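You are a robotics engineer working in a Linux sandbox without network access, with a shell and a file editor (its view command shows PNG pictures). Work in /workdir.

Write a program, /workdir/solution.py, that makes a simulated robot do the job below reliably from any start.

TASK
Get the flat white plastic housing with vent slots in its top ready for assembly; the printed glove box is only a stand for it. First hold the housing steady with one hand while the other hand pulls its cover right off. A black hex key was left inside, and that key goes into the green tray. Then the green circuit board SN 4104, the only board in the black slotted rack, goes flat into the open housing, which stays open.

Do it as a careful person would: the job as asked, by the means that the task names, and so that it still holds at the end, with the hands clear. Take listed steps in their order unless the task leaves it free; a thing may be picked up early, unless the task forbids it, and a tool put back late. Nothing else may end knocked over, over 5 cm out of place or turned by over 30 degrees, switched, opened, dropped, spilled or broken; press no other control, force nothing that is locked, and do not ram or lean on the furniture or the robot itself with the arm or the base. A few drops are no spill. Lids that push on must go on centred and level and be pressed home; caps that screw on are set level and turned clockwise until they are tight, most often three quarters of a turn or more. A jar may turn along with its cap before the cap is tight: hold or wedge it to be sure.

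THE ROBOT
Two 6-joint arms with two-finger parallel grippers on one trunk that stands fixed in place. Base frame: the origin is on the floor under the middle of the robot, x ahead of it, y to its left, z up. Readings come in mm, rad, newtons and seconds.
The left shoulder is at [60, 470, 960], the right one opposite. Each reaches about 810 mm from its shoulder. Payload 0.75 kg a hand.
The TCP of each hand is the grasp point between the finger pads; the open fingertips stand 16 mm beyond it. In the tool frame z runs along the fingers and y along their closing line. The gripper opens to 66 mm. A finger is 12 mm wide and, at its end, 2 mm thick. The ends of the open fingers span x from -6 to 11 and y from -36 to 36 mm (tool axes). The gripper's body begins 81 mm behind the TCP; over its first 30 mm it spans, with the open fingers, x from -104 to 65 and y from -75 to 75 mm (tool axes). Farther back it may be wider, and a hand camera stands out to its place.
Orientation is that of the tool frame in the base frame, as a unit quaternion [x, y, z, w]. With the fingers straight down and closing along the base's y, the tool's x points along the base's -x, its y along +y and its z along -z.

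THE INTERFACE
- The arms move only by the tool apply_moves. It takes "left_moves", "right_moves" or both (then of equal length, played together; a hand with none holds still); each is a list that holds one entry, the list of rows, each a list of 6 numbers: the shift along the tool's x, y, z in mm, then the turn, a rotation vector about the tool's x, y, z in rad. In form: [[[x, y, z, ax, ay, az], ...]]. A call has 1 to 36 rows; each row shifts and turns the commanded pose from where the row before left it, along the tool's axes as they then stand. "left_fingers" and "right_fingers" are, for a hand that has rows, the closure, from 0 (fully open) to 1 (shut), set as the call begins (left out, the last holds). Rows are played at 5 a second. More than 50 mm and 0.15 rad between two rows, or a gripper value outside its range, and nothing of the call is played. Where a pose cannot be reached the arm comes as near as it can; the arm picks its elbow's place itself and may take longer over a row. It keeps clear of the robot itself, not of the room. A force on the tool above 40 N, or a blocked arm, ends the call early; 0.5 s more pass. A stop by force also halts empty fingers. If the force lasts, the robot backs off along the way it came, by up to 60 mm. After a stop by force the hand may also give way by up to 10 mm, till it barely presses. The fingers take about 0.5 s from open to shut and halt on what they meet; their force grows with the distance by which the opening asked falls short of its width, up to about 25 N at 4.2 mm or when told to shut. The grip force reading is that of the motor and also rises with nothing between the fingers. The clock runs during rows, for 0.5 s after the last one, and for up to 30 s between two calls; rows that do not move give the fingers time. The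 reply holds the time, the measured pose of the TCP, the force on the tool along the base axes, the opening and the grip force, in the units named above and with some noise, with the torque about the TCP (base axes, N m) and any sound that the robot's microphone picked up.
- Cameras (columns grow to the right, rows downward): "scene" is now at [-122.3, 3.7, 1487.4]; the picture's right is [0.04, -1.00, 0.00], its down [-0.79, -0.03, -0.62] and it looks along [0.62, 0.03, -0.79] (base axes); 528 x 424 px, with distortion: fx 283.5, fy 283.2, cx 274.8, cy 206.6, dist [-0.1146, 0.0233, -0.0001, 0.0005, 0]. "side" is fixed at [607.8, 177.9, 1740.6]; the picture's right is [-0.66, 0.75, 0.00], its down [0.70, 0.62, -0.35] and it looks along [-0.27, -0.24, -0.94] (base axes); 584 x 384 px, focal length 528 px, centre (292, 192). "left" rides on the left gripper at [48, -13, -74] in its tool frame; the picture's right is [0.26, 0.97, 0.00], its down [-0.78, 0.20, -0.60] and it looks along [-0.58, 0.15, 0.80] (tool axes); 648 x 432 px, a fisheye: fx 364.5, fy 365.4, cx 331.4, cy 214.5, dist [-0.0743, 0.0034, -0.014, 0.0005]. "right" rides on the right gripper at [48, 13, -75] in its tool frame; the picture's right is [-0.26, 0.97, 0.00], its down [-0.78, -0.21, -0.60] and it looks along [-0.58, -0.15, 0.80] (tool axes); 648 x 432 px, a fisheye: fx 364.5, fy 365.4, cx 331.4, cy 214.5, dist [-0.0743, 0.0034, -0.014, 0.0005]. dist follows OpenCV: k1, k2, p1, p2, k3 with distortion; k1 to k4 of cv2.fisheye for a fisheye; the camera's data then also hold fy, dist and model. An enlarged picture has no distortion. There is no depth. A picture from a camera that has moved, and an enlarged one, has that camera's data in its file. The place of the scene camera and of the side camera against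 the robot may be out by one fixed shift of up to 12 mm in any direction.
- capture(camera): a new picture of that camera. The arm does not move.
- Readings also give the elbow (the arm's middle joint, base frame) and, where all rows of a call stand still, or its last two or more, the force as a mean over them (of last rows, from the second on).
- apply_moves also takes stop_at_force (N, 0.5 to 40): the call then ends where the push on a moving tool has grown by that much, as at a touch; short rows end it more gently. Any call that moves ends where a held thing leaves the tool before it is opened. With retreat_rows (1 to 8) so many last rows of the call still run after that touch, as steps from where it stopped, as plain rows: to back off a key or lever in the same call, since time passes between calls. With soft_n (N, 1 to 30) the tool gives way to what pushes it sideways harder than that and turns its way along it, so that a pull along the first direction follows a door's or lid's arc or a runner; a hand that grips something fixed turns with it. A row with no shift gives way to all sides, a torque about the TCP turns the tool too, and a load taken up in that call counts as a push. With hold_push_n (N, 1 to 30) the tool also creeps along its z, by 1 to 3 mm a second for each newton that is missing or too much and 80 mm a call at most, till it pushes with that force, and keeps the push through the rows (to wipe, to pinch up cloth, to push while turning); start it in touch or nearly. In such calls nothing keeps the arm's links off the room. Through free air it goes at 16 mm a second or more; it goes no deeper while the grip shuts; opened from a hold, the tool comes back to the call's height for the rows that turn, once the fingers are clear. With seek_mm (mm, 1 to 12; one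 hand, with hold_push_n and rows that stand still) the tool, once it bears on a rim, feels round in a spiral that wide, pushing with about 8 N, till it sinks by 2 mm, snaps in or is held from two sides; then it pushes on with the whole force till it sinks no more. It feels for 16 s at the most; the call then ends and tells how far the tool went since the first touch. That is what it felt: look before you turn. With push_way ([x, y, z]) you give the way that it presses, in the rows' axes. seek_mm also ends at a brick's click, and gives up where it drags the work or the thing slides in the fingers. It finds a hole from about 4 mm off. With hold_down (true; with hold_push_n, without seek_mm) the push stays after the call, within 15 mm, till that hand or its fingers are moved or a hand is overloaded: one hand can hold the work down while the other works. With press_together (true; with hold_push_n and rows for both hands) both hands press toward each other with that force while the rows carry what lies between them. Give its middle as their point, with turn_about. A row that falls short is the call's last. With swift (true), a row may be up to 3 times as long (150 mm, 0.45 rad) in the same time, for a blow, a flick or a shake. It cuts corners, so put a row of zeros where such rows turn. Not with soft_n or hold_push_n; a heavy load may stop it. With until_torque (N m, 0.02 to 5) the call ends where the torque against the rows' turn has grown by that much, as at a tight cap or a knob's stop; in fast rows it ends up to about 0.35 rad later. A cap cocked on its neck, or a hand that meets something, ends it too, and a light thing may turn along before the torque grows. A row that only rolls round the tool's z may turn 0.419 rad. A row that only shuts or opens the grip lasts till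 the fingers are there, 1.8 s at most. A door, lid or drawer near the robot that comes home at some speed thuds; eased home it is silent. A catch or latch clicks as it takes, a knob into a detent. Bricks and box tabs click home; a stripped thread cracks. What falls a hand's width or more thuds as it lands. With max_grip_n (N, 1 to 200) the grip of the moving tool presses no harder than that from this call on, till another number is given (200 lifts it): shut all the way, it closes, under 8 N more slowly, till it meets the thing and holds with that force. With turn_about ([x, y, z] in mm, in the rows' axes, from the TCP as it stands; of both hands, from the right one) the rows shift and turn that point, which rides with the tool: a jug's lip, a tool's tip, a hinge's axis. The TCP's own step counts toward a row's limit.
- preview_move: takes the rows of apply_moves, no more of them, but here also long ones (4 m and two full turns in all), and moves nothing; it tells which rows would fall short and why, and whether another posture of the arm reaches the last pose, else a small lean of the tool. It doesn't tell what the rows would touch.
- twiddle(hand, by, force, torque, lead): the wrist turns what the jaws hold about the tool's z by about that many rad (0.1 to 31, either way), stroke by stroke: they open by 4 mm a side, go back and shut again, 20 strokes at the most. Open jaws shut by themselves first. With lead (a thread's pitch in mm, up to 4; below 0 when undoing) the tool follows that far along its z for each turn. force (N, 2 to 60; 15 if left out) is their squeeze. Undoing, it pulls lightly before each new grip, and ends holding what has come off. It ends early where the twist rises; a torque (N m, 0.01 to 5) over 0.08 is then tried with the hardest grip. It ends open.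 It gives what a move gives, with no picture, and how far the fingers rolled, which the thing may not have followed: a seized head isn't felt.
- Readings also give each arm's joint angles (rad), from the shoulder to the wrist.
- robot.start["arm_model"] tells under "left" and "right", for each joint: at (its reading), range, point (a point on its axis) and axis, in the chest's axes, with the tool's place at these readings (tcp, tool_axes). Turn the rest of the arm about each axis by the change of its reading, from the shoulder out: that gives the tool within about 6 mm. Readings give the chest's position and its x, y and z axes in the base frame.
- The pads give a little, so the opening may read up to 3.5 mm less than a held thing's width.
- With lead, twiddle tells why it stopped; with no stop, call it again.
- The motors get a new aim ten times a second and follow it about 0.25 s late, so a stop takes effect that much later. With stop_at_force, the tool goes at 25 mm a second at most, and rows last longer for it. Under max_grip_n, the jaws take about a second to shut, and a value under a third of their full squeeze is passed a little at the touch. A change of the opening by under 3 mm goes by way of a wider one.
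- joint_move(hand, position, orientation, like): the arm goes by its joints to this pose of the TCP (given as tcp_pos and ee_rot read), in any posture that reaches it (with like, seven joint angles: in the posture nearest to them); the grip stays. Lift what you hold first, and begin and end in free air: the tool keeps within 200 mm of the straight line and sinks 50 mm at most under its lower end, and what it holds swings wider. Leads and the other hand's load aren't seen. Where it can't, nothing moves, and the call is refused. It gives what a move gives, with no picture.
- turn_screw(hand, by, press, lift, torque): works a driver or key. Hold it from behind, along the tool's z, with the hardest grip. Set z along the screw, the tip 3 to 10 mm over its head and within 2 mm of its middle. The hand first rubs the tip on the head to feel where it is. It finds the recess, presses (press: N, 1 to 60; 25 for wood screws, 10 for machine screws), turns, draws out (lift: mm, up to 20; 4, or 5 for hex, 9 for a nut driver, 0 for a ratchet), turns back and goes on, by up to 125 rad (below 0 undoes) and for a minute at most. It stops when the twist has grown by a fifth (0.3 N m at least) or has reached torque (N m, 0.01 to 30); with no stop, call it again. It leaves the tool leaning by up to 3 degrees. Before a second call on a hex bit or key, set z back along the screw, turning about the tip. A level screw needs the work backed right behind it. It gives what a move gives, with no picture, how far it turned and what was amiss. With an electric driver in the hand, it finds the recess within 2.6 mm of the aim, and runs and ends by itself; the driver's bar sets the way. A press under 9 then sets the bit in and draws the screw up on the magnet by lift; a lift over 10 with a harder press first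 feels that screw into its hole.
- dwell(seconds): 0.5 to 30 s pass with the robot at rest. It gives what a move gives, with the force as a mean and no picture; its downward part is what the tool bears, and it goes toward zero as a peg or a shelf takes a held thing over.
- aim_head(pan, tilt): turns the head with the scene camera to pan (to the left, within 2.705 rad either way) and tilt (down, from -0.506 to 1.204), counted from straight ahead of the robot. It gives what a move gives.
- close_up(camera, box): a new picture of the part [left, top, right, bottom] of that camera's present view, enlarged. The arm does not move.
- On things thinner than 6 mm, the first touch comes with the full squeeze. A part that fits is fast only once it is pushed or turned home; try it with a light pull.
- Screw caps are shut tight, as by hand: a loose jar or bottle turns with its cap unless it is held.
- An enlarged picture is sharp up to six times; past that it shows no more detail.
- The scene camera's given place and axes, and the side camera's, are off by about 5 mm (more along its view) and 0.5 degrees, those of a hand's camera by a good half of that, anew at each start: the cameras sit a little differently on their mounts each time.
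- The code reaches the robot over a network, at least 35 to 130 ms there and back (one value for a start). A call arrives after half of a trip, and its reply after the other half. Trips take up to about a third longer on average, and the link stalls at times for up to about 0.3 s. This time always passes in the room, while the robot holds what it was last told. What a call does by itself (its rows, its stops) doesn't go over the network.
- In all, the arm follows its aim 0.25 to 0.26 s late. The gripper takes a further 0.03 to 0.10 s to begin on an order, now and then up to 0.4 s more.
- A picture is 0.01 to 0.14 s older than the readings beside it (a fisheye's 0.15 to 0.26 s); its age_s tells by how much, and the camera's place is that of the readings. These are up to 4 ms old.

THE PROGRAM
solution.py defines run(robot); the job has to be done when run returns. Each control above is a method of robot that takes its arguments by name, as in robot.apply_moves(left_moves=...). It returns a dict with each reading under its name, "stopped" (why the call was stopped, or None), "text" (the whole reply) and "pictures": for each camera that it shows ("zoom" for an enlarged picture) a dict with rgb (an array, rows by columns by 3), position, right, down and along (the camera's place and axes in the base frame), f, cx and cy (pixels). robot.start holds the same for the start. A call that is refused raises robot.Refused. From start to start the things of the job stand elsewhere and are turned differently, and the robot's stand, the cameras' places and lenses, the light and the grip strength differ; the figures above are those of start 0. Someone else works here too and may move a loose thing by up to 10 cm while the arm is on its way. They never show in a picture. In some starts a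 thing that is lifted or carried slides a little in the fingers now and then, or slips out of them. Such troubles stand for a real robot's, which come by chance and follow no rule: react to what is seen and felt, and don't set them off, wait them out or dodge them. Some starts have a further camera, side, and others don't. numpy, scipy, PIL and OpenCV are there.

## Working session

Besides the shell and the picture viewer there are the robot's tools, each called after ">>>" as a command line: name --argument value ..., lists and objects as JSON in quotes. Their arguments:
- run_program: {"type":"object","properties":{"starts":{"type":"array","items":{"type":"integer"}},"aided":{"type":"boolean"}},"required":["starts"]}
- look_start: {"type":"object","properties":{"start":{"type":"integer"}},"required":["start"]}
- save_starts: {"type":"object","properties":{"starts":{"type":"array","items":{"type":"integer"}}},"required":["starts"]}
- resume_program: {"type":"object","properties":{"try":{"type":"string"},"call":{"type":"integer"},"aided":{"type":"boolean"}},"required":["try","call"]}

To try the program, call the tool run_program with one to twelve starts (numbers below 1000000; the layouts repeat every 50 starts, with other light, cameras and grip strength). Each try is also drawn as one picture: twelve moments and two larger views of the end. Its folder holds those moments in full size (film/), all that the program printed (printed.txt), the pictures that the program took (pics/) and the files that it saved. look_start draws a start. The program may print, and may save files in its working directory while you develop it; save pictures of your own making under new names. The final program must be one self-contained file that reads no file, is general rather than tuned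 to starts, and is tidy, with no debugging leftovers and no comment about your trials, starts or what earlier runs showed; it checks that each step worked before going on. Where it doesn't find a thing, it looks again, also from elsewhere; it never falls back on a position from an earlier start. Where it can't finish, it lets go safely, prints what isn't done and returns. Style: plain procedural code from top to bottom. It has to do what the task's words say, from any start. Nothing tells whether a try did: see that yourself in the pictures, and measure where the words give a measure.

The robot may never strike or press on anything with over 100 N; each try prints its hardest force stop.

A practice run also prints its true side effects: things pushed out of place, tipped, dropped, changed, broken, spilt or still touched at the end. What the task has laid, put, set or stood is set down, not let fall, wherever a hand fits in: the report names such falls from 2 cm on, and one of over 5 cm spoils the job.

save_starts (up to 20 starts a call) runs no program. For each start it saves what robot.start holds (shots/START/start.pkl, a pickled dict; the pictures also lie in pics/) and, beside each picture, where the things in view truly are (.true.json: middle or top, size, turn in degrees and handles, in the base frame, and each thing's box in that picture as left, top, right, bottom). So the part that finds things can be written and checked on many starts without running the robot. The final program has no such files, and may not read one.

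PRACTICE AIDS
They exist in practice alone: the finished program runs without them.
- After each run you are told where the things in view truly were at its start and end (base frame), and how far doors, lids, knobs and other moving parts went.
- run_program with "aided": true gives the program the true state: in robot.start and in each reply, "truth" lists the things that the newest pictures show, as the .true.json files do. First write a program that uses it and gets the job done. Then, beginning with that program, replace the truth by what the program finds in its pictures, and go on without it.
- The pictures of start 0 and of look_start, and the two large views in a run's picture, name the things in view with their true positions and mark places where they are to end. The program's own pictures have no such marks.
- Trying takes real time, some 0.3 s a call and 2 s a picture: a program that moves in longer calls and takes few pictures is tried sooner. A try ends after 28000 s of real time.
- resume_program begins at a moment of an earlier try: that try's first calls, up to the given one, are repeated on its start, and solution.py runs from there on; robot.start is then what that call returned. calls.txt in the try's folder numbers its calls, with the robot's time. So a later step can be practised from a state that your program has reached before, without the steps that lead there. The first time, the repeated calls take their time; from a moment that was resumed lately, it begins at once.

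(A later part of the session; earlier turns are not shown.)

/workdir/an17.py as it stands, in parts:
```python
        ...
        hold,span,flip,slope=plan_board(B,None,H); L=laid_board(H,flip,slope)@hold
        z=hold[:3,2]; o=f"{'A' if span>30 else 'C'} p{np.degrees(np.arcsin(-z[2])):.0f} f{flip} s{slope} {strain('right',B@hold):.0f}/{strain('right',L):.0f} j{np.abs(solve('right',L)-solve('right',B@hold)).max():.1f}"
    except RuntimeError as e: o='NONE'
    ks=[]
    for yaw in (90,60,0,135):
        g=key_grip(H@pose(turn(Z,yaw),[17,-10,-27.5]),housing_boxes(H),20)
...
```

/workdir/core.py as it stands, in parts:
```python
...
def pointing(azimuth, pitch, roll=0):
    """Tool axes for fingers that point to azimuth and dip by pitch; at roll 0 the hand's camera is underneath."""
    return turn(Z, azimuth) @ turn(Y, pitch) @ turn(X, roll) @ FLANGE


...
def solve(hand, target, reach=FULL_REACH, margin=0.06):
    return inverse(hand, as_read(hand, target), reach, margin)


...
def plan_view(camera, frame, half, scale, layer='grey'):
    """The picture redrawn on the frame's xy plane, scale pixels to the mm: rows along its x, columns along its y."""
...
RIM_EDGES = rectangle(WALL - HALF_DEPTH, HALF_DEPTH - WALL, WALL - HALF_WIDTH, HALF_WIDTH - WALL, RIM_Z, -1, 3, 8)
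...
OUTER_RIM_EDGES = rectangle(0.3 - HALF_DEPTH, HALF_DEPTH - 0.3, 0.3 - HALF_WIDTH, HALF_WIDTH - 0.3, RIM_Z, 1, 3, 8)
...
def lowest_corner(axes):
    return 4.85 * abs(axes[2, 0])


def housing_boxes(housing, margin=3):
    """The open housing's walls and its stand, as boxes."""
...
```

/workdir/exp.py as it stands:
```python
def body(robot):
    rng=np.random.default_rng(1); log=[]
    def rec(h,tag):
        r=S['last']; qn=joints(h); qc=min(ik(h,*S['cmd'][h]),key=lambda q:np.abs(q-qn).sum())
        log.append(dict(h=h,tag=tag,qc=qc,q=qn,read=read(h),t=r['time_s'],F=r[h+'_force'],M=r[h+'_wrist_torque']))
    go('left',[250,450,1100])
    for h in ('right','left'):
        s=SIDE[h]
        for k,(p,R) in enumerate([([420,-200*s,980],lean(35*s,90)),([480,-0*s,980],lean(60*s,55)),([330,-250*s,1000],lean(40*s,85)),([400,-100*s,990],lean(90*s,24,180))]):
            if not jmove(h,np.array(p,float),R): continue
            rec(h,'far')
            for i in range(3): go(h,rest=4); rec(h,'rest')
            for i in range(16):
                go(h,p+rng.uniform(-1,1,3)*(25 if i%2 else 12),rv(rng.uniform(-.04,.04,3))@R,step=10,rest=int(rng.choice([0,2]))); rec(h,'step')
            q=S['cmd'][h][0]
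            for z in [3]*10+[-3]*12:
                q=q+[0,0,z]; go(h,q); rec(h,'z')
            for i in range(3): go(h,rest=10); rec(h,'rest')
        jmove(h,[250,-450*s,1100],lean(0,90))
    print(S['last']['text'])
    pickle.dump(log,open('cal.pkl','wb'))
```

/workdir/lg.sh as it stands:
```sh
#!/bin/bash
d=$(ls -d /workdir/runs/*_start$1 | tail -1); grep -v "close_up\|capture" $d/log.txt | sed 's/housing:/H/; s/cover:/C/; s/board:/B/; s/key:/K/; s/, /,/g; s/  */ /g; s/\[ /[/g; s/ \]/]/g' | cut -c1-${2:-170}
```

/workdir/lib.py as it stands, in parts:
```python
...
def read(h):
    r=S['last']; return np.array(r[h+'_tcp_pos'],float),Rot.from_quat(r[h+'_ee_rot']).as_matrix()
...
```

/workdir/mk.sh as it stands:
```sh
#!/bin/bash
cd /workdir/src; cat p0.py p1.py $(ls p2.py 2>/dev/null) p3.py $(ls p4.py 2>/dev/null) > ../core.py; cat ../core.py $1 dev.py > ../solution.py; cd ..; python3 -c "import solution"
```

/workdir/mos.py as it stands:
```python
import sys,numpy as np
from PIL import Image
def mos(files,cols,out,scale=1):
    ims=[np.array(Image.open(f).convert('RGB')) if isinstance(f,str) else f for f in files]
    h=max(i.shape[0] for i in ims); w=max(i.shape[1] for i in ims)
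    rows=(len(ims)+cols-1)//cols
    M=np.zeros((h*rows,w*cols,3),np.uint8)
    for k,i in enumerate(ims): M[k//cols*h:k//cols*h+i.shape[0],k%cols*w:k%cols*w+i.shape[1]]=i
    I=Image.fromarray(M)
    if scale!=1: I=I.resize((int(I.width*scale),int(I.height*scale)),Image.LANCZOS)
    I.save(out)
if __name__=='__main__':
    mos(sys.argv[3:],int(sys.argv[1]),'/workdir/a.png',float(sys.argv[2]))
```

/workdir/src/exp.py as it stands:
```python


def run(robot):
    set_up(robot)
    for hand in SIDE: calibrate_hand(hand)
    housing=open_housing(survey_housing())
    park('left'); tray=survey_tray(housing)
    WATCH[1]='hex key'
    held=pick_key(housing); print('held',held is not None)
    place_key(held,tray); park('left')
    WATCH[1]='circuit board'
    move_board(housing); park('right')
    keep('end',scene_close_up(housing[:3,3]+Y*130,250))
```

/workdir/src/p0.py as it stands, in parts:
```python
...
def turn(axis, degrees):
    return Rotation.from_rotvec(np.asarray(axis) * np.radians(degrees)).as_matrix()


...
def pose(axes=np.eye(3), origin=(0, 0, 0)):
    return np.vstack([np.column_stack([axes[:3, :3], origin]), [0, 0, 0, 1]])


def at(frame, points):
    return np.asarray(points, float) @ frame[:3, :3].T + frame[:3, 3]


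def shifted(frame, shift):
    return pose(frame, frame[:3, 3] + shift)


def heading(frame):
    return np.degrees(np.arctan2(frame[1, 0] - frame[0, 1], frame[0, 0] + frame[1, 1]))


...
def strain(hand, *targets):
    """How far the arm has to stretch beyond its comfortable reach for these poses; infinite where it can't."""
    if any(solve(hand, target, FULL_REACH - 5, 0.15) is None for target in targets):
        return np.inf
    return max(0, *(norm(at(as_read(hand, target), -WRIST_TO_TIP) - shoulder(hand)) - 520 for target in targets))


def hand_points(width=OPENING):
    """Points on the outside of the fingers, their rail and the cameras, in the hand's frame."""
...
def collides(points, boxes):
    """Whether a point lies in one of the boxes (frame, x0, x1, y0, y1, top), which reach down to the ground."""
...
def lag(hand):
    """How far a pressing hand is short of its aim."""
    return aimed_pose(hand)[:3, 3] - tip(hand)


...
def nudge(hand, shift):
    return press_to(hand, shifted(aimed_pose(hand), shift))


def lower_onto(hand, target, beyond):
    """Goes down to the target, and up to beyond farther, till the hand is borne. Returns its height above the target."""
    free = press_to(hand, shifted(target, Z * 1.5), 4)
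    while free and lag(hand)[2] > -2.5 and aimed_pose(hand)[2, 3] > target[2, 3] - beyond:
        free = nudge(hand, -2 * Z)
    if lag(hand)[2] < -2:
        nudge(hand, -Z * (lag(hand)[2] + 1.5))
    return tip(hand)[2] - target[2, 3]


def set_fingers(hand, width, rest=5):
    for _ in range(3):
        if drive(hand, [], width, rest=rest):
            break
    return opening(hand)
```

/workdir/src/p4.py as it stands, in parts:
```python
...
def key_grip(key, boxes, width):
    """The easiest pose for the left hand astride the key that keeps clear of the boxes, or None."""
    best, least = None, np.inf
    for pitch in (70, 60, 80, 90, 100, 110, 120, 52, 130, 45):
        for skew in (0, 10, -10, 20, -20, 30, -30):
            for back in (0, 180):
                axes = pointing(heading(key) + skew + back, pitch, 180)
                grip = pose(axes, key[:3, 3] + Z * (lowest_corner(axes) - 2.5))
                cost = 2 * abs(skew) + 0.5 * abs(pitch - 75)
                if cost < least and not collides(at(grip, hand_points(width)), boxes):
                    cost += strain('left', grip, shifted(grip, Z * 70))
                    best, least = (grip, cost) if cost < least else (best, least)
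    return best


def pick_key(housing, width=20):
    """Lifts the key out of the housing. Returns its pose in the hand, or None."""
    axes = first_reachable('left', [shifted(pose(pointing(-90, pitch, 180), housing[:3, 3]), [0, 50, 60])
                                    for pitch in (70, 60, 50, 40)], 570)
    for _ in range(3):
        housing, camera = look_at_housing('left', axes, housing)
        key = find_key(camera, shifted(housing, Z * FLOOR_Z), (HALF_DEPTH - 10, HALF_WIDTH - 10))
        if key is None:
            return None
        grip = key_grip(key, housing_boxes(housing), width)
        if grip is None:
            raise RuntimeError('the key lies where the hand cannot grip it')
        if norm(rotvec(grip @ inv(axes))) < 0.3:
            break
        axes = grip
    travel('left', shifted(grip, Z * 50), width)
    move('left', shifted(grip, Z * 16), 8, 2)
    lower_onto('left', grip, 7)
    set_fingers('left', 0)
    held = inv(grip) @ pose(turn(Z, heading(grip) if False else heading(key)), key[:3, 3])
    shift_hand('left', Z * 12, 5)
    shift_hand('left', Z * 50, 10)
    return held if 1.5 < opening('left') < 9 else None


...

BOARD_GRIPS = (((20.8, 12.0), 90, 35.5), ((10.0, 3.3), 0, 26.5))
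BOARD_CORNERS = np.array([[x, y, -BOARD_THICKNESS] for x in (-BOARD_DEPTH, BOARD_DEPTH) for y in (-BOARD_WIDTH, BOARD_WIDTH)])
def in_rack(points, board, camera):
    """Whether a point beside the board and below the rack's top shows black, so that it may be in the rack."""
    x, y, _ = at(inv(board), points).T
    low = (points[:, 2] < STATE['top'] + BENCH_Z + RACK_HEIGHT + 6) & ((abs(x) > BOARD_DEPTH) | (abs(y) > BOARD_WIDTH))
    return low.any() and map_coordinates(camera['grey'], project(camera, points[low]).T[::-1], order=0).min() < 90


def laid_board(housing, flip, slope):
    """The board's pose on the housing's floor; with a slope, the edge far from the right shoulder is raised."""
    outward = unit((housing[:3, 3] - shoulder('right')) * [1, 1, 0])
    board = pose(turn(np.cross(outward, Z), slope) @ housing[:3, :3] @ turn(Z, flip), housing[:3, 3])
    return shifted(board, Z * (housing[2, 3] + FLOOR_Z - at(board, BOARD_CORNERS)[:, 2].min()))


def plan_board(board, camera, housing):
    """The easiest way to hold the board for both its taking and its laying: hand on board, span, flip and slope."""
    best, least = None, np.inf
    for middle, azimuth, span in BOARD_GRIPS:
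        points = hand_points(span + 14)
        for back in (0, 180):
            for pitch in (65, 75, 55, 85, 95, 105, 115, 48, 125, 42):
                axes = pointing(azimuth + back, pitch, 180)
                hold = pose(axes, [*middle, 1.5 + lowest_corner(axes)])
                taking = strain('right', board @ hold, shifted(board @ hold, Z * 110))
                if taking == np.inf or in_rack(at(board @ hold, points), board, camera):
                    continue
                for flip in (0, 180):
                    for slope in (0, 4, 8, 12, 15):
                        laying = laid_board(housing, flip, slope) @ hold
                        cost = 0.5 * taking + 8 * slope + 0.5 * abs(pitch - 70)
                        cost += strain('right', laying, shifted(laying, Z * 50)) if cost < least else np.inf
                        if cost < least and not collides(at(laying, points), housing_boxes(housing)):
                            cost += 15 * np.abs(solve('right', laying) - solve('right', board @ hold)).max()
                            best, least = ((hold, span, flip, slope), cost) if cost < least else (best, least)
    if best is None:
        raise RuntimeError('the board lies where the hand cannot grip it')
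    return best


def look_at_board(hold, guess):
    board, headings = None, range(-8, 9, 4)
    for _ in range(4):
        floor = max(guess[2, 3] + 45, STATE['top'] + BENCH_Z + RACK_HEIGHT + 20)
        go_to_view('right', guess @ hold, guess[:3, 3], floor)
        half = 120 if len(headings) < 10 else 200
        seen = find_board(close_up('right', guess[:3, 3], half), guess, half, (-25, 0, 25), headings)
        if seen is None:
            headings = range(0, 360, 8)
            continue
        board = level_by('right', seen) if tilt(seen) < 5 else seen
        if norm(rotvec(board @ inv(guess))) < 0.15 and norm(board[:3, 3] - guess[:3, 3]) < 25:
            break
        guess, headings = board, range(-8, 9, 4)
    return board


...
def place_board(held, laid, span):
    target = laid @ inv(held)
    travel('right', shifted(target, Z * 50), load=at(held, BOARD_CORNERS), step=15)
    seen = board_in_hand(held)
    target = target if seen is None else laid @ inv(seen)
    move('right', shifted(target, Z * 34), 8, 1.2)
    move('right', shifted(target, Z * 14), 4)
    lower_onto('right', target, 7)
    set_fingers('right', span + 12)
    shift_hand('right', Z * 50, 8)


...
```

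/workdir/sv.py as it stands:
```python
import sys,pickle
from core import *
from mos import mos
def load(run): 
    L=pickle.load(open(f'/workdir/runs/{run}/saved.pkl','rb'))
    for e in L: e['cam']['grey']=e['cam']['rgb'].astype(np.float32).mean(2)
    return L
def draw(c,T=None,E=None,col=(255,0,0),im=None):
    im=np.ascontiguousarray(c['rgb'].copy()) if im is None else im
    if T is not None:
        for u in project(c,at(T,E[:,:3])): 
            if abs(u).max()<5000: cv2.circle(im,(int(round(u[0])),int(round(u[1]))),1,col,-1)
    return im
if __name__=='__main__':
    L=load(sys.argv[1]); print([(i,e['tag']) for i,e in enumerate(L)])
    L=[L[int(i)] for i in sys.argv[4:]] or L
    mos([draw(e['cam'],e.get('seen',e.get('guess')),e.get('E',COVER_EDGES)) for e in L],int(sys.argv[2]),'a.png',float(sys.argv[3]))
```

```bash
cd /workdir; python3 - <<'E'
import re
p=open('src/p0.py').read()
p=p.replace("""    if lag(hand)[2] < -2:
        nudge(hand, -Z * (lag(hand)[2] + 1.5))
""","")
open('src/p0.py','w').write(p)
p=open('src/p4.py').read()
p=p.replace("""                cost = 2 * abs(skew) + 0.5 * abs(pitch - 75)
                if cost < least and not collides(at(grip, hand_points(width)), boxes):
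                    cost += strain('left', grip, shifted(grip, Z * 70))
""","""                cost = 2 * abs(skew) + ((pitch - 75) / 6) ** 2
                if cost < least and not collides(at(grip, hand_points(width)), boxes):
                    cost += (strain('left', grip, shifted(grip, Z * 70)) / 10) ** 2
""")
p=p.replace("held = inv(grip) @ pose(turn(Z, heading(grip) if False else heading(key)), key[:3, 3])","held = inv(grip) @ key")
p=p.replace("""        points = hand_points(span + 14)
""","")
p=p.replace("in_rack(at(board @ hold, points), board, camera)","in_rack(at(board @ hold, hand_points(span + 14)), board, camera)")
p=p.replace("""                        cost = 0.5 * taking + 8 * slope + 0.5 * abs(pitch - 70)
                        cost += strain('right', laying, shifted(laying, Z * 50)) if cost < least else np.inf
                        if cost < least and not collides(at(laying, points), housing_boxes(housing)):
""","""                        cost = (taking / 12) ** 2 + 5 * slope + ((pitch - 70) / 6) ** 2
                        cost += (strain('right', laying, shifted(laying, Z * 50)) / 10) ** 2 if cost < least else 0
                        if cost < least and not collides(at(laying, hand_points(span + 8)), housing_boxes(housing)):
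""")
p=p.replace("set_fingers('right', span + 12)","set_fingers('right', span + 8)")
open('src/p4.py','w').write(p)
E
./mk.sh exp.py; python3 an17.py
```

```text
0 [474. -20.] 861 A p48 f0 s4 0/11 j0.6 key 45/35 45/35 45/32 52/16
1 [474.  81.] 861 A p48 f0 s12 0/54 j0.5 key 60/8 52/35 60/1 60/0
3 [440.   8.] 861 C p48 f0 s0 0/24 j1.0 key 52/7 52/26 52/26 60/0
4 [379. -85.] 861 C p75 f0 s0 0/0 j0.7 key 45/14 45/14 45/30 52/13
6 [424.  88.] 861 A p48 f0 s4 0/45 j0.7 key 70/0 60/16 70/0 70/0
7 [354.  50.] 807 C p75 f180 s0 0/57 j1.2 key 70/0 70/0 70/0 60/0
8 [448.  27.] 861 A p48 f0 s4 0/20 j0.5 key 52/1 52/43 52/14 60/0
9 [390.  42.] 861 A p55 f0 s4 0/6 j0.7 key 70/0 60/17 60/0 70/0
12 [505.  68.] 861 A p48 f0 s15 10/61 j0.4 key 52/24 52/24 52/12 60/1
13 [374. 107.] 861 A p48 f0 s4 0/28 j0.7 key 70/0 70/0 70/0 90/0
14 [340. -74.] 801 C p65 f180 s0 0/0 j0.6 key 52/0 52/34 45/30 52/0
15 [474.  42.] 861 A p48 f0 s4 0/49 j0.5 key 52/13 52/33 52/15 60/0
17 [374.  92.] 861 A p48 f0 s4 0/16 j0.6 key 70/0 70/0 70/0 90/9
18 [359.  84.] 801 A p75 f180 s0 0/51 j0.5 key 70/0 70/0 70/0 90/5
19 [474.  11.] 861 C p42 f0 s0 0/33 j0.9 key 45/17 45/17 45/28 52/0
20 [424.  49.] 861 A p48 f0 s4 0/17 j0.5 key 60/0 60/39 60/0 70/0
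21 [374.  79.] 861 A p48 f0 s4 0/6 j0.6 key 70/0 70/0 70/0 80/0
22 [424.  72.] 861 A p48 f0 s4 0/34 j0.6 key 70/0 60/25 70/1 70/0
24 [440.  -4.] 861 C p55 f0 s0 0/26 j1.0 key 52/14 52/33 45/25 60/9
25 [374.  50.] 801 C p48 f180 s0 0/25 j2.7 key 70/0 60/0 70/0 70/0
26 [474.  63.] 807 C p55 f0 s15 0/56 j3.1 key 52/1 52/22 52/0 60/0
27 [359.  50.] 861 A p55 f0 s4 0/0 j0.7 key 70/0 70/0 70/0 60/0
28 [424.  66.] 861 A p48 f0 s4 0/29 j0.6 key 70/1 60/29 60/0 70/0
29 [374. 102.] 801 A p48 f0 s4 0/24 j1.0 key 70/0 70/0 70/0 90/1
30 [434.  37.] 861 A p48 f0 s4 0/17 j0.6 key 60/2 52/25 60/13 60/0
31 [440.  10.] 807 C p55 f0 s0 0/38 j3.0 key 52/5 52/25 52/24 60/0
32 [378.  50.] 807 C p48 f0 s0 0/39 j2.5 key 70/0 60/3 70/0 70/0
33 [417.  49.] 861 A p48 f0 s4 0/13 j0.6 key 60/0 60/33 60/0 70/0
36 [440.  -7.] 861 C p55 f0 s0 0/23 j1.0 key 52/16 52/35 45/27 60/11
38 [380.  73.] 861 A p48 f0 s4 0/5 j0.6 key 70/0 70/0 70/0 80/0
39 [390. -53.] 861 C p65 f0 s0 0/0 j0.8 key 52/14 52/31 45/26 52/0
41 [474.  14.] 861 C p42 f0 s0 0/36 j0.9 key 45/15 45/15 45/25 52/0
42 [424. -62.] 861 C p65 f0 s0 0/0 j0.8 key 45/26 45/26 45/47 52/15
44 [373.  50.] 807 C p48 f0 s0 0/37 j2.5 key 70/0 60/0 70/0 70/0
45 [433.  68.] 861 A p48 f0 s4 0/37 j0.6 key 60/0 60/35 60/0 70/0
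48 [351.  89.] 801 A p48 f0 s4 0/0 j0.6 key 70/0 70/0 70/0 90/0
```

```bash
cd /workdir; ls runs | tail -8; python3 - <<'E'
from sv import *
import glob
for r in sorted(glob.glob('runs/023*')):
    L=load(r.split('/')[1]); print(r,[(i,e['tag']) for i,e in enumerate(L)])
E
```

```text
020_start3
020_start39
021_start3
022_start3
023_start14
023_start3
023_start7
024_start3
runs/023_start14 [(0, 'find_cover'), (1, 'left'), (2, 'left'), (3, 'right'), (4, 'find_board'), (5, 'find_board'), (6, 'find_board')]
runs/023_start3 [(0, 'find_cover'), (1, 'left'), (2, 'left'), (3, 'right'), (4, 'find_board'), (5, 'find_board'), (6, 'find_board'), (7, 'find_board'), (8, 'find_board'), (9, 'held'), (10, 'find_board'), (11, 'find_board'), (12, 'find_board'), (13, 'held')]
runs/023_start7 [(0, 'find_cover'), (1, 'left'), (2, 'left'), (3, 'right'), (4, 'find_board'), (5, 'find_board'), (6, 'find_board'), (7, 'find_board'), (8, 'find_board'), (9, 'held')]
```

```bash
cd /workdir; python3 - <<'E'
from sv import *
L=load('023_start3')
ims=[]
for i in (6,7):
    e=L[i]; v=plan_view(e['cam'],e['seen'],70,4.5,'rgb').copy()
    for k in range(-60,61,20):
        p=int((k+70)*4.5); cv2.putText(v,str(k),(p-8,12),0,0.4,(255,255,0)); cv2.putText(v,str(k),(0,p+4),0,0.4,(255,255,0))
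    ims.append(v)
cv2.imwrite('a.png',np.hstack(ims)[:,:,::-1])
E
```

```text
(no output)
```

View /workdir/a.png

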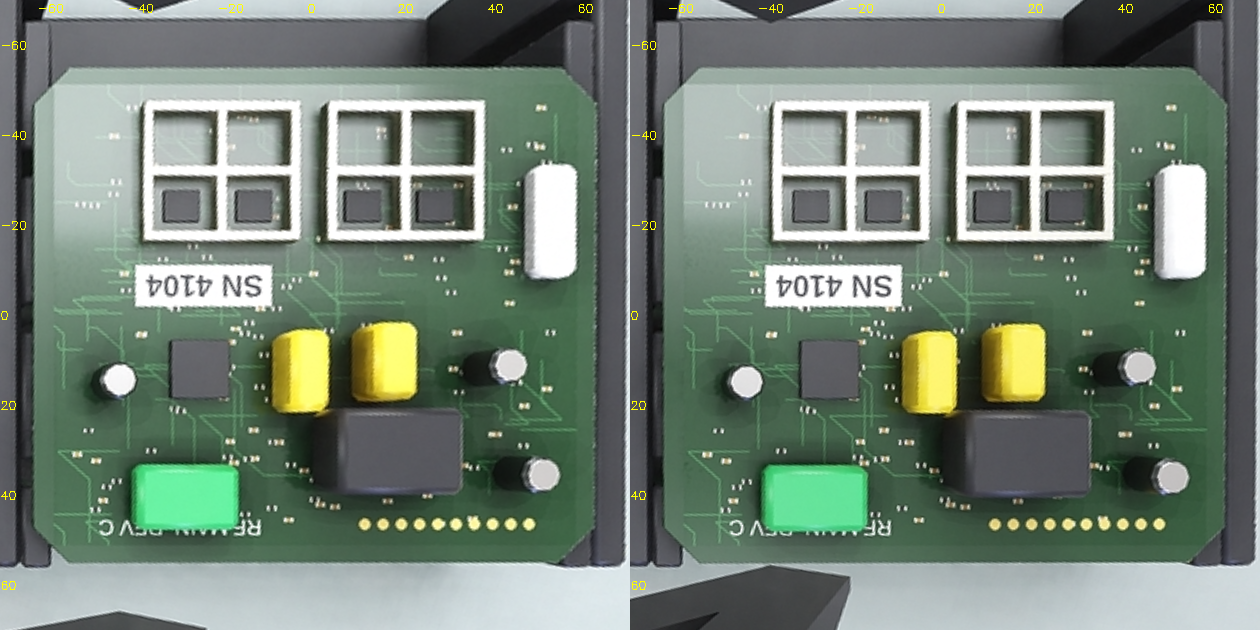

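```bash
cd /workdir; python3 - <<'E'
p=open('src/p4.py').read()
a=p.index("def plan_board"); b=p.index("def look_at_board")
p=p[:a]+'''def plan_board(board, camera, housing):
    """The easiest way to hold the board for both its taking and its laying: hand on board, span, flip and slope."""
    best, least = None, np.inf
    for middle, azimuth, span, doubt in BOARD_GRIPS:
        for pitch in (65, 75, 55, 85, 95, 105, 115, 48, 125, 42):
            axes = pointing(azimuth, pitch, 180)
            hold = pose(axes, [*middle, 1.5 + lowest_corner(axes)])
            taking = strain('right', board @ hold, shifted(board @ hold, Z * 110))
            if taking == np.inf or in_rack(at(board @ hold, hand_points(span + 14)), board, camera):
                continue
            for flip in (0, 180):
                for slope in (0, 4, 8, 12, 15):
                    laying = laid_board(housing, flip, slope) @ hold
                    cost = doubt + (taking / 12) ** 2 + 5 * slope + ((pitch - 70) / 6) ** 2
                    cost += (strain('right', laying, shifted(laying, Z * 50)) / 10) ** 2 if cost < least else 0
                    if cost < least and not collides(at(laying, hand_points(span + 8)), housing_boxes(housing)):
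                        cost += 15 * np.abs(solve('right', laying) - solve('right', board @ hold)).max()
                        best, least = ((hold, span, flip, slope), cost) if cost < least else (best, least)
    if best is None:
        raise RuntimeError('the board lies where the hand cannot grip it')
    return best


'''+p[b:]
p=p.replace("BOARD_GRIPS = (((20.8, 12.0), 90, 35.5), ((10.0, 3.3), 0, 26.5))","""BOARD_GRIPS = (((10.0, 3.3), 0, 26.5, 0), ((10.0, 3.3), 180, 26.5, 0), ((20.8, 12.0), 90, 35.5, 0),
               ((20.8, 12.0), 270, 35.5, 0), ((13.0, -6.5), 90, 17.0, 10))""")
open('src/p4.py','w').write(p)
p=open('an17.py').read()
p=p.replace("'A' if span>30 else 'C'","'A' if span>30 else 'C' if span>20 else 'B'").replace("for yaw in (90,60,0,135)","for yaw in ()")
open('an17.py','w').write(p)
E
./mk.sh exp.py; python3 an17.py | sed 's/ key//' | paste - - 
```

```text
0 [474. -20.] 861 B p48 f0 s0 0/5 j0.6	1 [474.  81.] 861 B p42 f0 s0 0/55 j0.6
3 [440.   8.] 861 B p55 f0 s0 0/11 j0.7	4 [379. -85.] 861 C p75 f0 s0 0/0 j0.7
6 [424.  88.] 861 B p42 f0 s0 0/24 j0.6	7 [354.  50.] 807 B p65 f0 s0 0/11 j1.9
8 [448.  27.] 861 B p48 f0 s0 0/13 j0.6	9 [390.  42.] 861 B p55 f0 s0 0/0 j0.8
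12 [505.  68.] 861 B p42 f0 s4 0/61 j0.6	13 [374. 107.] 861 B p48 f0 s0 0/20 j0.7
14 [340. -74.] 801 C p65 f180 s0 0/0 j0.6	15 [474.  42.] 861 B p42 f0 s0 0/30 j0.5
17 [374.  92.] 861 B p48 f0 s0 0/8 j0.7	18 [359.  84.] 801 A p75 f180 s0 0/51 j0.5
19 [474.  11.] 861 B p48 f0 s0 0/23 j0.5	20 [424.  49.] 861 B p48 f0 s0 0/10 j0.6
21 [374.  79.] 861 B p55 f0 s0 0/16 j0.7	22 [424.  72.] 861 B p42 f0 s0 0/13 j0.6
24 [440.  -4.] 861 B p55 f0 s0 0/3 j0.7	25 [374.  50.] 801 C p48 f180 s0 0/25 j2.7
26 [474.  63.] 807 C p55 f0 s15 0/56 j3.1	27 [359.  50.] 861 B p55 f0 s0 0/0 j0.8
28 [424.  66.] 861 B p48 f0 s0 0/22 j0.6	29 [374. 102.] 801 B p48 f0 s0 0/16 j1.1
30 [434.  37.] 861 B p48 f0 s0 0/9 j0.6	31 [440.  10.] 807 B p55 f0 s0 17/12 j1.6
32 [378.  50.] 807 C p48 f0 s0 0/39 j2.5	33 [417.  49.] 861 B p48 f0 s0 0/5 j0.7
36 [440.  -7.] 861 B p55 f0 s0 0/1 j0.7	38 [380.  73.] 861 B p55 f0 s0 0/15 j0.7
39 [390. -53.] 861 C p65 f0 s0 0/0 j0.8	41 [474.  14.] 861 B p48 f0 s0 0/25 j0.5
42 [424. -62.] 861 C p65 f0 s0 0/0 j0.8	44 [373.  50.] 807 C p48 f0 s0 0/37 j2.5
45 [433.  68.] 861 B p42 f0 s0 0/17 j0.6	48 [351.  89.] 801 B p55 f0 s0 0/11 j0.8
```

>>> run_program --starts '[3,12,42]' --aided true

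```text
start 3: the program ran to its end; ended at 165 s after 91 calls; force stops 0; side effects: none; picture: runs/025_start3/film.png
truly, at the start (base frame, mm): board housing middle [440.0, 8.0, 880.0], turned -90.0 degrees; green pass tray top [439.0, 261.0, 804.0], turned -46.0 degrees; circuit board middle [458.0, -262.0, 868.0], turned -90.0 degrees; near housing well top [440.0, 8.0, 870.0], turned -90.0 degrees; housing cover middle [440.0, 8.0, 897.0], turned -90.0 degrees; box of nitrile gloves middle [440.0, 8.0, 833.0], turned -90.0 degrees; board rack middle [440.0, -262.0, 830.0], turned -90.0 degrees; pass tray middle [439.0, 261.0, 812.0], turned -46.0 degrees; parts tray middle [632.0, 38.0, 811.0], turned -90.0 degrees; firmware button middle [635.0, -295.0, 833.0], slid to -0.0 (shut 0.0, open 4.0); radio module middle [632.0, 133.0, 819.0], turned -2.0 degrees
truly, at the end (base frame, mm): board housing middle [443.0, 6.0, 880.0], turned -91.0 degrees; hex key middle [412.0, 3.0, 872.0], turned -85.0 degrees; green pass tray top [439.0, 261.0, 804.0], turned -46.0 degrees; circuit board middle [458.0, -262.0, 868.0], turned -90.0 degrees; near housing well top [443.0, 6.0, 870.0], turned -91.0 degrees; box of nitrile gloves middle [440.0, 5.0, 833.0], turned -90.0 degrees; parts tray middle [632.0, 38.0, 811.0], turned -90.0 degrees; radio module middle [632.0, 133.0, 819.0], turned -2.0 degrees; pass tray middle [439.0, 261.0, 812.0], turned -46.0 degrees; board rack middle [440.0, -262.0, 830.0], turned -90.0 degrees; firmware button middle [635.0, -295.0, 833.0], slid to -0.0 (shut 0.0, open 4.0); belt direction switch middle [628.0, 400.0, 886.0], turned to -25.0 degrees (shut -25.0, open 25.0)
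truly, parts that move: firmware button slides from 0 (shut) to 4 (open) mm: -0 at the start, -0 to -0 on the way, -0 at the end; belt direction switch turns from -25 (shut) to 25 (open) degrees: -25 at the start, -25 to -25 on the way, -25 at the end; shuttle switch turns from -25 (shut) to 25 (open) degrees: -25 at the start, -25 to -25 on the way, -25 at the end; belt stop button slides from 0 (shut) to 4 (open) mm: -0 at the start, -0 to -0 on the way, -0 at the end; reset button slides from 0 (shut) to 4 (open) mm: -0 at the start, -0 to -0 on the way, -0 at the end; belt start button slides from 0 (shut) to 4 (open) mm: -0 at the start, -0 to -0 on the way, -0 at the end; main switch turns from 0 (shut) to 90 (open) degrees: 90 at the start, 90 to 90 on the way, 90 at the end; kitchen scale tare button slides from 0 (shut) to 2 (open) mm: -0 at the start, -0 to -0 on the way, -0 at the end
t))
         ~~~~^^^^^^^^^^^^
  File "solution.py", line 1228, in run
    held=pick_key(housing); print('held',held is not None)
  File "solution.py", line 1075, in pick_key
    raise RuntimeError('the key lies where the hand cannot grip it')
RuntimeError: the key lies where the hand cannot grip it

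start 12: the program ran to its end; ended at 83 s after 58 calls; force stops 0; side effects: housing is still touched; picture: runs/025_start12/film.png
truly, at the start (base frame, mm): board housing middle [521.0, 100.0, 880.0], turned -90.0 degrees; green pass tray top [518.0, 351.0, 804.0], turned 72.0 degrees; circuit board middle [539.0, -170.0, 868.0], turned -90.0 degrees; near housing well top [521.0, 100.0, 870.0], turned -90.0 degrees; housing cover middle [521.0, 100.0, 897.0], turned -90.0 degrees; board rack middle [521.0, -170.0, 830.0], turned -90.0 degrees; box of nitrile gloves middle [521.0, 100.0, 833.0], turned -90.0 degrees; pass tray middle [518.0, 351.0, 812.0], turned 72.0 degrees
truly, at the end (base frame, mm): board housing middle [526.0, 100.0, 880.0], turned -89.0 degrees; green pass tray top [518.0, 351.0, 804.0], turned 72.0 degrees; circuit board middle [539.0, -170.0, 868.0], turned -90.0 degrees; near housing well top [526.0, 100.0, 870.0], turned -89.0 degrees; housing cover middle [527.0, 117.0, 897.0], turned -90.0 degrees; box of nitrile gloves middle [521.0, 100.0, 833.0], turned -90.0 degrees; pass tray middle [518.0, 351.0, 812.0], turned 72.0 degrees; radio module middle [712.0, 224.0, 819.0], turned -1.0 degrees; parts tray middle [713.0, 130.0, 811.0], turned -90.0 degrees; board rack middle [521.0, -170.0, 830.0], turned -90.0 degrees; belt direction switch middle [678.0, 400.0, 886.0], turned to -25.0 degrees (shut -25.0, open 25.0); shuttle switch middle [753.0, 400.0, 886.0], turned to -25.0 degrees (shut -25.0, open 25.0); belt stop button middle [690.0, 460.0, 868.0], slid to -0.0 (shut 0.0, open 4.0); reset button middle [762.0, 460.0, 868.0], slid to -0.0 (shut 0.0, open 4.0); belt start button middle [690.0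, 515.0, 868.0], slid to -0.0 (shut 0.0, open 4.0); firmware button middle [685.0, -295.0, 833.0], slid to -0.0 (shut 0.0, open 4.0)
truly, parts that move: belt direction switch turns from -25 (shut) to 25 (open) degrees: -25 at the start, -25 to -25 on the way, -25 at the end; shuttle switch turns from -25 (shut) to 25 (open) degrees: -25 at the start, -25 to -25 on the way, -25 at the end; belt stop button slides from 0 (shut) to 4 (open) mm: -0 at the start, -0 to -0 on the way, -0 at the end; reset button slides from 0 (shut) to 4 (open) mm: -0 at the start, -0 to -0 on the way, -0 at the end; belt start button slides from 0 (shut) to 4 (open) mm: -0 at the start, -0 to -0 on the way, -0 at the end; belt speed dial turns from 0 (shut) to 180 (open) degrees: 90 at the start, 90 to 90 on the way, 90 at the end; firmware button slides from 0 (shut) to 4 (open) mm: -0 at the start, -0 to -0 on the way, -0 at the end
)
         ~~~~^^^^^^^^^^^^
  File "solution.py", line 1225, in run
    housing=open_housing(survey_housing())
  File "solution.py", line 1011, in open_housing
    raise RuntimeError("the right hand gets no hold of the housing's wall")
RuntimeError: the right hand gets no hold of the housing's wall

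start 42: the program ran to its end; ended at 207 s after 126 calls; force stops 0; side effects: none; picture: runs/025_start42/film.png
truly, at the start (base frame, mm): board housing middle [440.0, -94.0, 880.0], turned -90.0 degrees; green pass tray top [380.0, 172.0, 804.0], turned 144.0 degrees; circuit board middle [459.0, -364.0, 868.0], turned -90.0 degrees; near housing well top [440.0, -94.0, 870.0], turned -90.0 degrees; pass tray middle [380.0, 172.0, 812.0], turned 144.0 degrees; housing cover middle [440.0, -94.0, 897.0], turned -90.0 degrees; board rack middle [440.0, -364.0, 830.0], turned -90.0 degrees; box of nitrile gloves middle [440.0, -94.0, 833.0], turned -90.0 degrees; firmware button middle [635.0, -395.0, 833.0], slid to -0.0 (shut 0.0, open 4.0); radio module middle [632.0, 31.0, 819.0], turned -2.0 degrees; belt direction switch middle [628.0, 300.0, 886.0], turned to -25.0 degrees (shut -25.0, open 25.0); parts tray middle [632.0, -64.0, 811.0], turned -90.0 degrees; belt stop button middle [640.0, 360.0, 868.0], slid to -0.0 (shut 0.0, open 4.0); shuttle switch middle [703.0, 300.0, 886.0], turned to -25.0 degrees (shut -25.0, open 25.0)
truly, at the end (base frame, mm): board housing middle [430.0, -66.0, 880.0], turned -90.0 degrees; hex key middle [427.0, -66.0, 872.0], turned -95.0 degrees; green pass tray top [380.0, 172.0, 804.0], turned 144.0 degrees; circuit board middle [459.0, -364.0, 868.0], turned -90.0 degrees; near housing well top [430.0, -66.0, 870.0], turned -90.0 degrees; box of nitrile gloves middle [439.0, -96.0, 833.0], turned -90.0 degrees; parts tray middle [632.0, -64.0, 811.0], turned -90.0 degrees; radio module middle [632.0, 31.0, 819.0], turned -2.0 degrees; pass tray middle [380.0, 172.0, 812.0], turned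 144.0 degrees; board rack middle [440.0, -364.0, 830.0], turned -90.0 degrees; firmware button middle [635.0, -395.0, 833.0], slid to -0.0 (shut 0.0, open 4.0); belt direction switch middle [628.0, 300.0, 886.0], turned to -25.0 degrees (shut -25.0, open 25.0); housing cover middle [461.0, 334.0, 803.0], turned -44.0 degrees
truly, parts that move: firmware button slides from 0 (shut) to 4 (open) mm: -0 at the start, -0 to -0 on the way, -0 at the end; belt direction switch turns from -25 (shut) to 25 (open) degrees: -25 at the start, -25 to -25 on the way, -25 at the end; belt stop button slides from 0 (shut) to 4 (open) mm: -0 at the start, -0 to -0 on the way, -0 at the end; shuttle switch turns from -25 (shut) to 25 (open) degrees: -25 at the start, -25 to -25 on the way, -25 at the end; reset button slides from 0 (shut) to 4 (open) mm: -0 at the start, -0 to -0 on the way, -0 at the end; belt start button slides from 0 (shut) to 4 (open) mm: -0 at the start, -0 to -0 on the way, -0 at the end; belt speed dial turns from 0 (shut) to 180 (open) degrees: 90 at the start, 90 to 90 on the way, 90 at the end; main switch turns from 0 (shut) to 90 (open) degrees: 90 at the start, 90 to 90 on the way, 90 at the end
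    raise LinAlgError('%d-dimensional array given. Array must be '
            'at least two-dimensional' % a.ndim)
numpy.linalg.LinAlgError: 0-dimensional array given. Array must be at least two-dimensional
```

```bash
cd /workdir; ./lg.sh 3 130 | grep -v "^ *File\|~~" | tail -12; echo; ./lg.sh 12 150 | grep -v "^ *File\|~~"| tail -22; echo;  ./lg.sh 42 130 | grep -v "^ *File\|~~"| tail -32 | head -24
```

```text
#83 144s l n1 [446.1 561.8 958.1] lag[2.3 1.2 1.6] d475 F9 op60.1/0 H[443,6,880]/-91/0 C[453,479,803]/-89/0 
#85 154s l n44 [226.4 558.9 1119.5] lag[3.6 1.1 0.5] d421 F13 op60.1/0 H[443,6,880]/-91/0 C[453,479,803]/-89/0 
 8 find_tray [458.7 254.2 814.3] h44.1 t0.0
#90 165s l n41 [445.2 29.8 958.6] lag[0.3 0.8 -5.1] d565 F23 op66.0/0 H[443,6,880]/-91/0 K[411,4,872]/-85/0 
 9 find_rim [442.9 6.9 901.2] h-0.7 t0.1
 10 find_key [397.7 -5.6 874.3] h96.3 t0.0
Traceback (most recent call last):
RuntimeError: the key lies where the hand cannot grip it
real time 172.7447361946106

#43 63s rP n1 [525. 17.8 896.8] lag[-12.3 13.2 -0.3] d539 F29 op10.6/0 H[524,102,880]/-89/0 C[524,102,897]/-89/0 
#44 64s lP n1 [520.1 172.3 875.5] lag[-3.8 -6.8 -1.5] d470 F17 op56.0/1 H[521,96,880]/-90/0 C[520,110,897]/-92/0 heard: pop 
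#45 65s l n1 [521.8 175.8 874.8] lag[-0.2 -0.6 -0.4] d473 F18 op56.1/0 H[520,99,880]/-91/0 C[520,112,897]/-93/0 
#46 67s r n4 [525.9 32.2 896.] lag[-2.4 3.8 1.1] d549 F25 op13.0/1 H[526,103,880]/-88/0 C[526,117,897]/-90/0 
#47 68s r n1 [526.2 29.3 898.8] lag[-0.2 -1.1 -2.8] d547 F25 op12.2/0 H[526,101,880]/-88/0 C[525,115,897]/-90/0 
#48 70s r n4 [525.3 27. 950.] lag[0.8 -0.7 -1.2] d554 F9 op12.2/0 H[526,101,880]/-88/0 C[526,115,897]/-90/0 
#49 71s r n1 [525.2 26.6 953.4] lag[0.1 0.4 -0.2] d555 F9 op12.2/0 H[526,101,880]/-88/0 C[526,115,897]/-90/0 
#50 73s r n8 [425.6 27.8 997.3] lag[1.2 -2.1 0.6] d561 F9 op65.9/0 H[526,101,880]/-88/0 C[526,115,897]/-90/0 
 5 find_cover [524.9 113.8 896.5] h0.2 t1.7
#52 75s r n1 [430.2 24.6 1001.9] lag[0.7 -1.2 -3.5] d562 F8 op65.9/0 H[526,100,880]/-88/0 C[526,115,897]/-90/0 
 6 find_cover [525.8 113. 902.7] h0.3 t0.6
 7 find_right_wall [523.6 99.4 900.9] h2.1 t0.0
#55 77s r n5 [501.7 29.6 926.4] lag[-0.6 -0.5 -0.8] d567 F23 op12.1/0 H[526,100,880]/-89/0 C[526,115,897]/-90/0 
#56 79s r n3 [501.9 29.5 909.3] lag[-0.5 -0.7 -0.7] d564 F7 op12.1/0 H[526,100,880]/-89/0 C[526,115,897]/-90/0 
#57 81s r n5 [504. 31.1 898.4] lag[-2.4 -2.5 -12.8] d561 F13 op12.0/0 H[526,100,879]/-89/0 C[527,116,896]/-90/0 
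#58 82s r n0 [504.6 30.5 895.6] lag[-3. -1.9 -10.] d561 F9 op0.0/18 H[526,100,880]/-89/0 C[527,117,897]/-90/0 
Traceback (most recent call last):
RuntimeError: the right hand gets no hold of the housing's wall
real time 93.73718404769897

#114 190s l n2 [434.8 -4.5 974.4] lag[0.4 -1.1 -2.5] d503 F22 op65.8/0 H[425,-64,880]/-91/0 K[425,-66,872]/-91/0 
 18 find_rim [430.4 -64. 915.2] h-1.8 t0.7
 19 find_key [414.6 -77.8 883.5] h89.2 t0.0
#116 193s l n7 [414.3 -78.7 952.3] lag[0.4 0.9 -3.3] d553 F26 op19.7/0 H[425,-64,880]/-91/0 K[425,-66,872]/-91/0 
#117 194s l n1 [414.4 -78.5 938.] lag[0.3 0.7 -4.] d551 F8 op19.7/0 H[425,-64,880]/-91/0 K[425,-66,872]/-91/0 
#118 196s l n5 [415.3 -77.8 899.7] lag[-0.9 -0.1 0.3] d542 F8 op19.7/0 H[425,-64,880]/-91/0 K[425,-66,872]/-91/0 
#119 197s lP n4 [416.1 -76.8 885.8] lag[-1.2 -0.8 -0.4] d539 F8 op19.7/0 H[425,-64,880]/-91/0 K[425,-66,872]/-91/0 
#120 198s lP n1 [416.2 -76.7 883.9] lag[-1.3 -0.9 -0.5] d539 F9 op19.7/0 H[425,-65,880]/-91/0 K[425,-66,872]/-91/0 
#121 199s lP n1 [416.3 -76.7 883.7] lag[-1.4 -0.9 -2.3] d539 F10 op19.7/0 H[425,-65,880]/-91/0 K[425,-66,872]/-91/0 
#122 200s lP n1 [416.7 -77.3 883.6] lag[-1.7 -0.4 -4.1] d539 F10 op19.7/0 H[425,-65,880]/-91/0 K[425,-66,872]/-90/0 
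#123 202s l n0 [417.3 -78. 883.8] lag[-2.4 0.4 -4.3] d539 F10 op4.9/33 H[430,-66,880]/-90/0 K[427,-67,872]/-90/0 
#124 204s l n3 [418.4 -78.1 893.9] lag[-1.1 0.1 1.9] d542 F10 op4.9/33 H[430,-66,880]/-90/0 K[429,-67,882]/-90/0 
#125 206s l n6 [419.1 -78.6 944.1] lag[0. -0. 0.] d553 F4 op0.0/26 H[430,-66,880]/-90/0 K[427,-66,872]/-95/0 stopped in row 7 (lef
#126 207s l n1 [418.8 -78.4 953.5] lag[-0.4 0.3 -9.7] d553 F28 op0.0/26 H[430,-66,880]/-90/0 K[427,-66,872]/-95/0 
held False
Traceback (most recent call last):
ValueError: not enough values to unpack (expected 2,got 0)

During handling of the above exception,another exception occurred:

Traceback (most recent call last):
```

```bash
cd /workdir; grep -n "stopped" runs/025_start42/log.txt | cut -c100-330; ./lg.sh 42 120 | grep "find_" | tail -12; python3 sv.py 025_start42 3 0.55 15 17 19 >/dev/null; cp a.png b.png;  python3 sv.py 025_start12 2 0.7 6 7 >/dev/null
```

```text
0/0 key:[427, -66, 872]/-95/0 stopped in row 7 (left hand): the held thing left the tool; the commanded pose is now the  
 8 find_tray [376.5 170.1 823.5] h53.5 t0.0
 9 find_cover [453.9 -74.5 908.5] h-0.1 t0.2
 10 find_tray [376.6 170.3 823.5] h53.5 t0.0
 11 find_rim [417.9 -75. 910.4] h-4.4 t2.4
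 12 find_rim [414.5 -79.2 912.4] h-4.8 t7.3
 13 find_rim [417.3 -96.5 909.] h-4.5 t2.4
 14 find_rim [415. -89.8 915.2] h-4.4 t2.6
 15 find_key [397.8 -109.5 883.5] h89.6 t0.0
 16 find_rim [423.6 -91.1 906.7] h-6.0 t6.0
 17 find_rim [428.1 -73.7 909.5] h-3.0 t7.2
 18 find_rim [430.4 -64. 915.2] h-1.8 t0.7
 19 find_key [414.6 -77.8 883.5] h89.2 t0.0
```

```bash
cd /workdir; python3 - <<'E'
from sv import *
L=load('025_start42'); E=np.vstack([RIM_EDGES,OUTER_RIM_EDGES])
M=load('025_start12')
mos([draw(L[i]['cam'],L[i]['seen'],E) for i in (11,12,14,18)]+[draw(M[7]['cam'],M[7]['seen'],E)],3,'a.png',0.6)
print(L[11]['cam']['rgb'].shape)
E
./lg.sh 42 140 | grep -A14 " 11 find_rim" | cut -c1-130;  ./lg.sh 42 140 | grep -B1 " 11 find_rim" | head -1
```

```text
(648, 648, 3)
 11 find_rim [417.9 -75. 910.4] h-4.4 t2.4
#104 181s l n2 [378.9 -30.9 992.] lag[-0.5 2.2 -4.2] d564 F28 op65.8/0 H[425,-64,880]/-91/0 K[425,-66,872]/-91/0 
 12 find_rim [414.5 -79.2 912.4] h-4.8 t7.3
#106 183s l n2 [342.8 -43.7 979.3] lag[-0. 2.6 -0.5] d584 F31 op65.8/0 H[425,-64,880]/-91/0 K[425,-66,872]/-91/0 
 13 find_rim [417.3 -96.5 909.] h-4.5 t2.4
#108 184s l n1 [337.1 -54.9 979.4] lag[0. 2.7 -0.6] d589 F33 op65.8/0 H[425,-64,880]/-91/0 K[425,-66,872]/-91/0 
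 14 find_rim [415. -89.8 915.2] h-4.4 t2.6
 15 find_key [397.8 -109.5 883.5] h89.6 t0.0
#110 187s l n8 [426. -31.7 973.5] lag[-0.1 0.2 -1.6] d552 F27 op65.8/0 H[425,-64,880]/-91/0 K[425,-66,872]/-91/0 
 16 find_rim [423.6 -91.1 906.7] h-6.0 t6.0
#112 189s l n2 [437.8 -21.5 968.9] lag[0.2 -2.6 3.1] d540 F3 op65.8/0 H[425,-64,880]/-91/0 K[425,-66,872]/-91/0 
 17 find_rim [428.1 -73.7 909.5] h-3.0 t7.2
#114 190s l n2 [434.8 -4.5 974.4] lag[0.4 -1.1 -2.5] d503 F22 op65.8/0 H[425,-64,880]/-91/0 K[425,-66,872]/-91/0 
 18 find_rim [430.4 -64. 915.2] h-1.8 t0.7
 19 find_key [414.6 -77.8 883.5] h89.2 t0.0
#102 180s l n44 [389.2 -37.3 966.1] lag[1.4 2.2 -5.2] d567 F14 op65.8/0 H[425,-64,880]/-91/0 K[425,-66,872]/-91/0 
```

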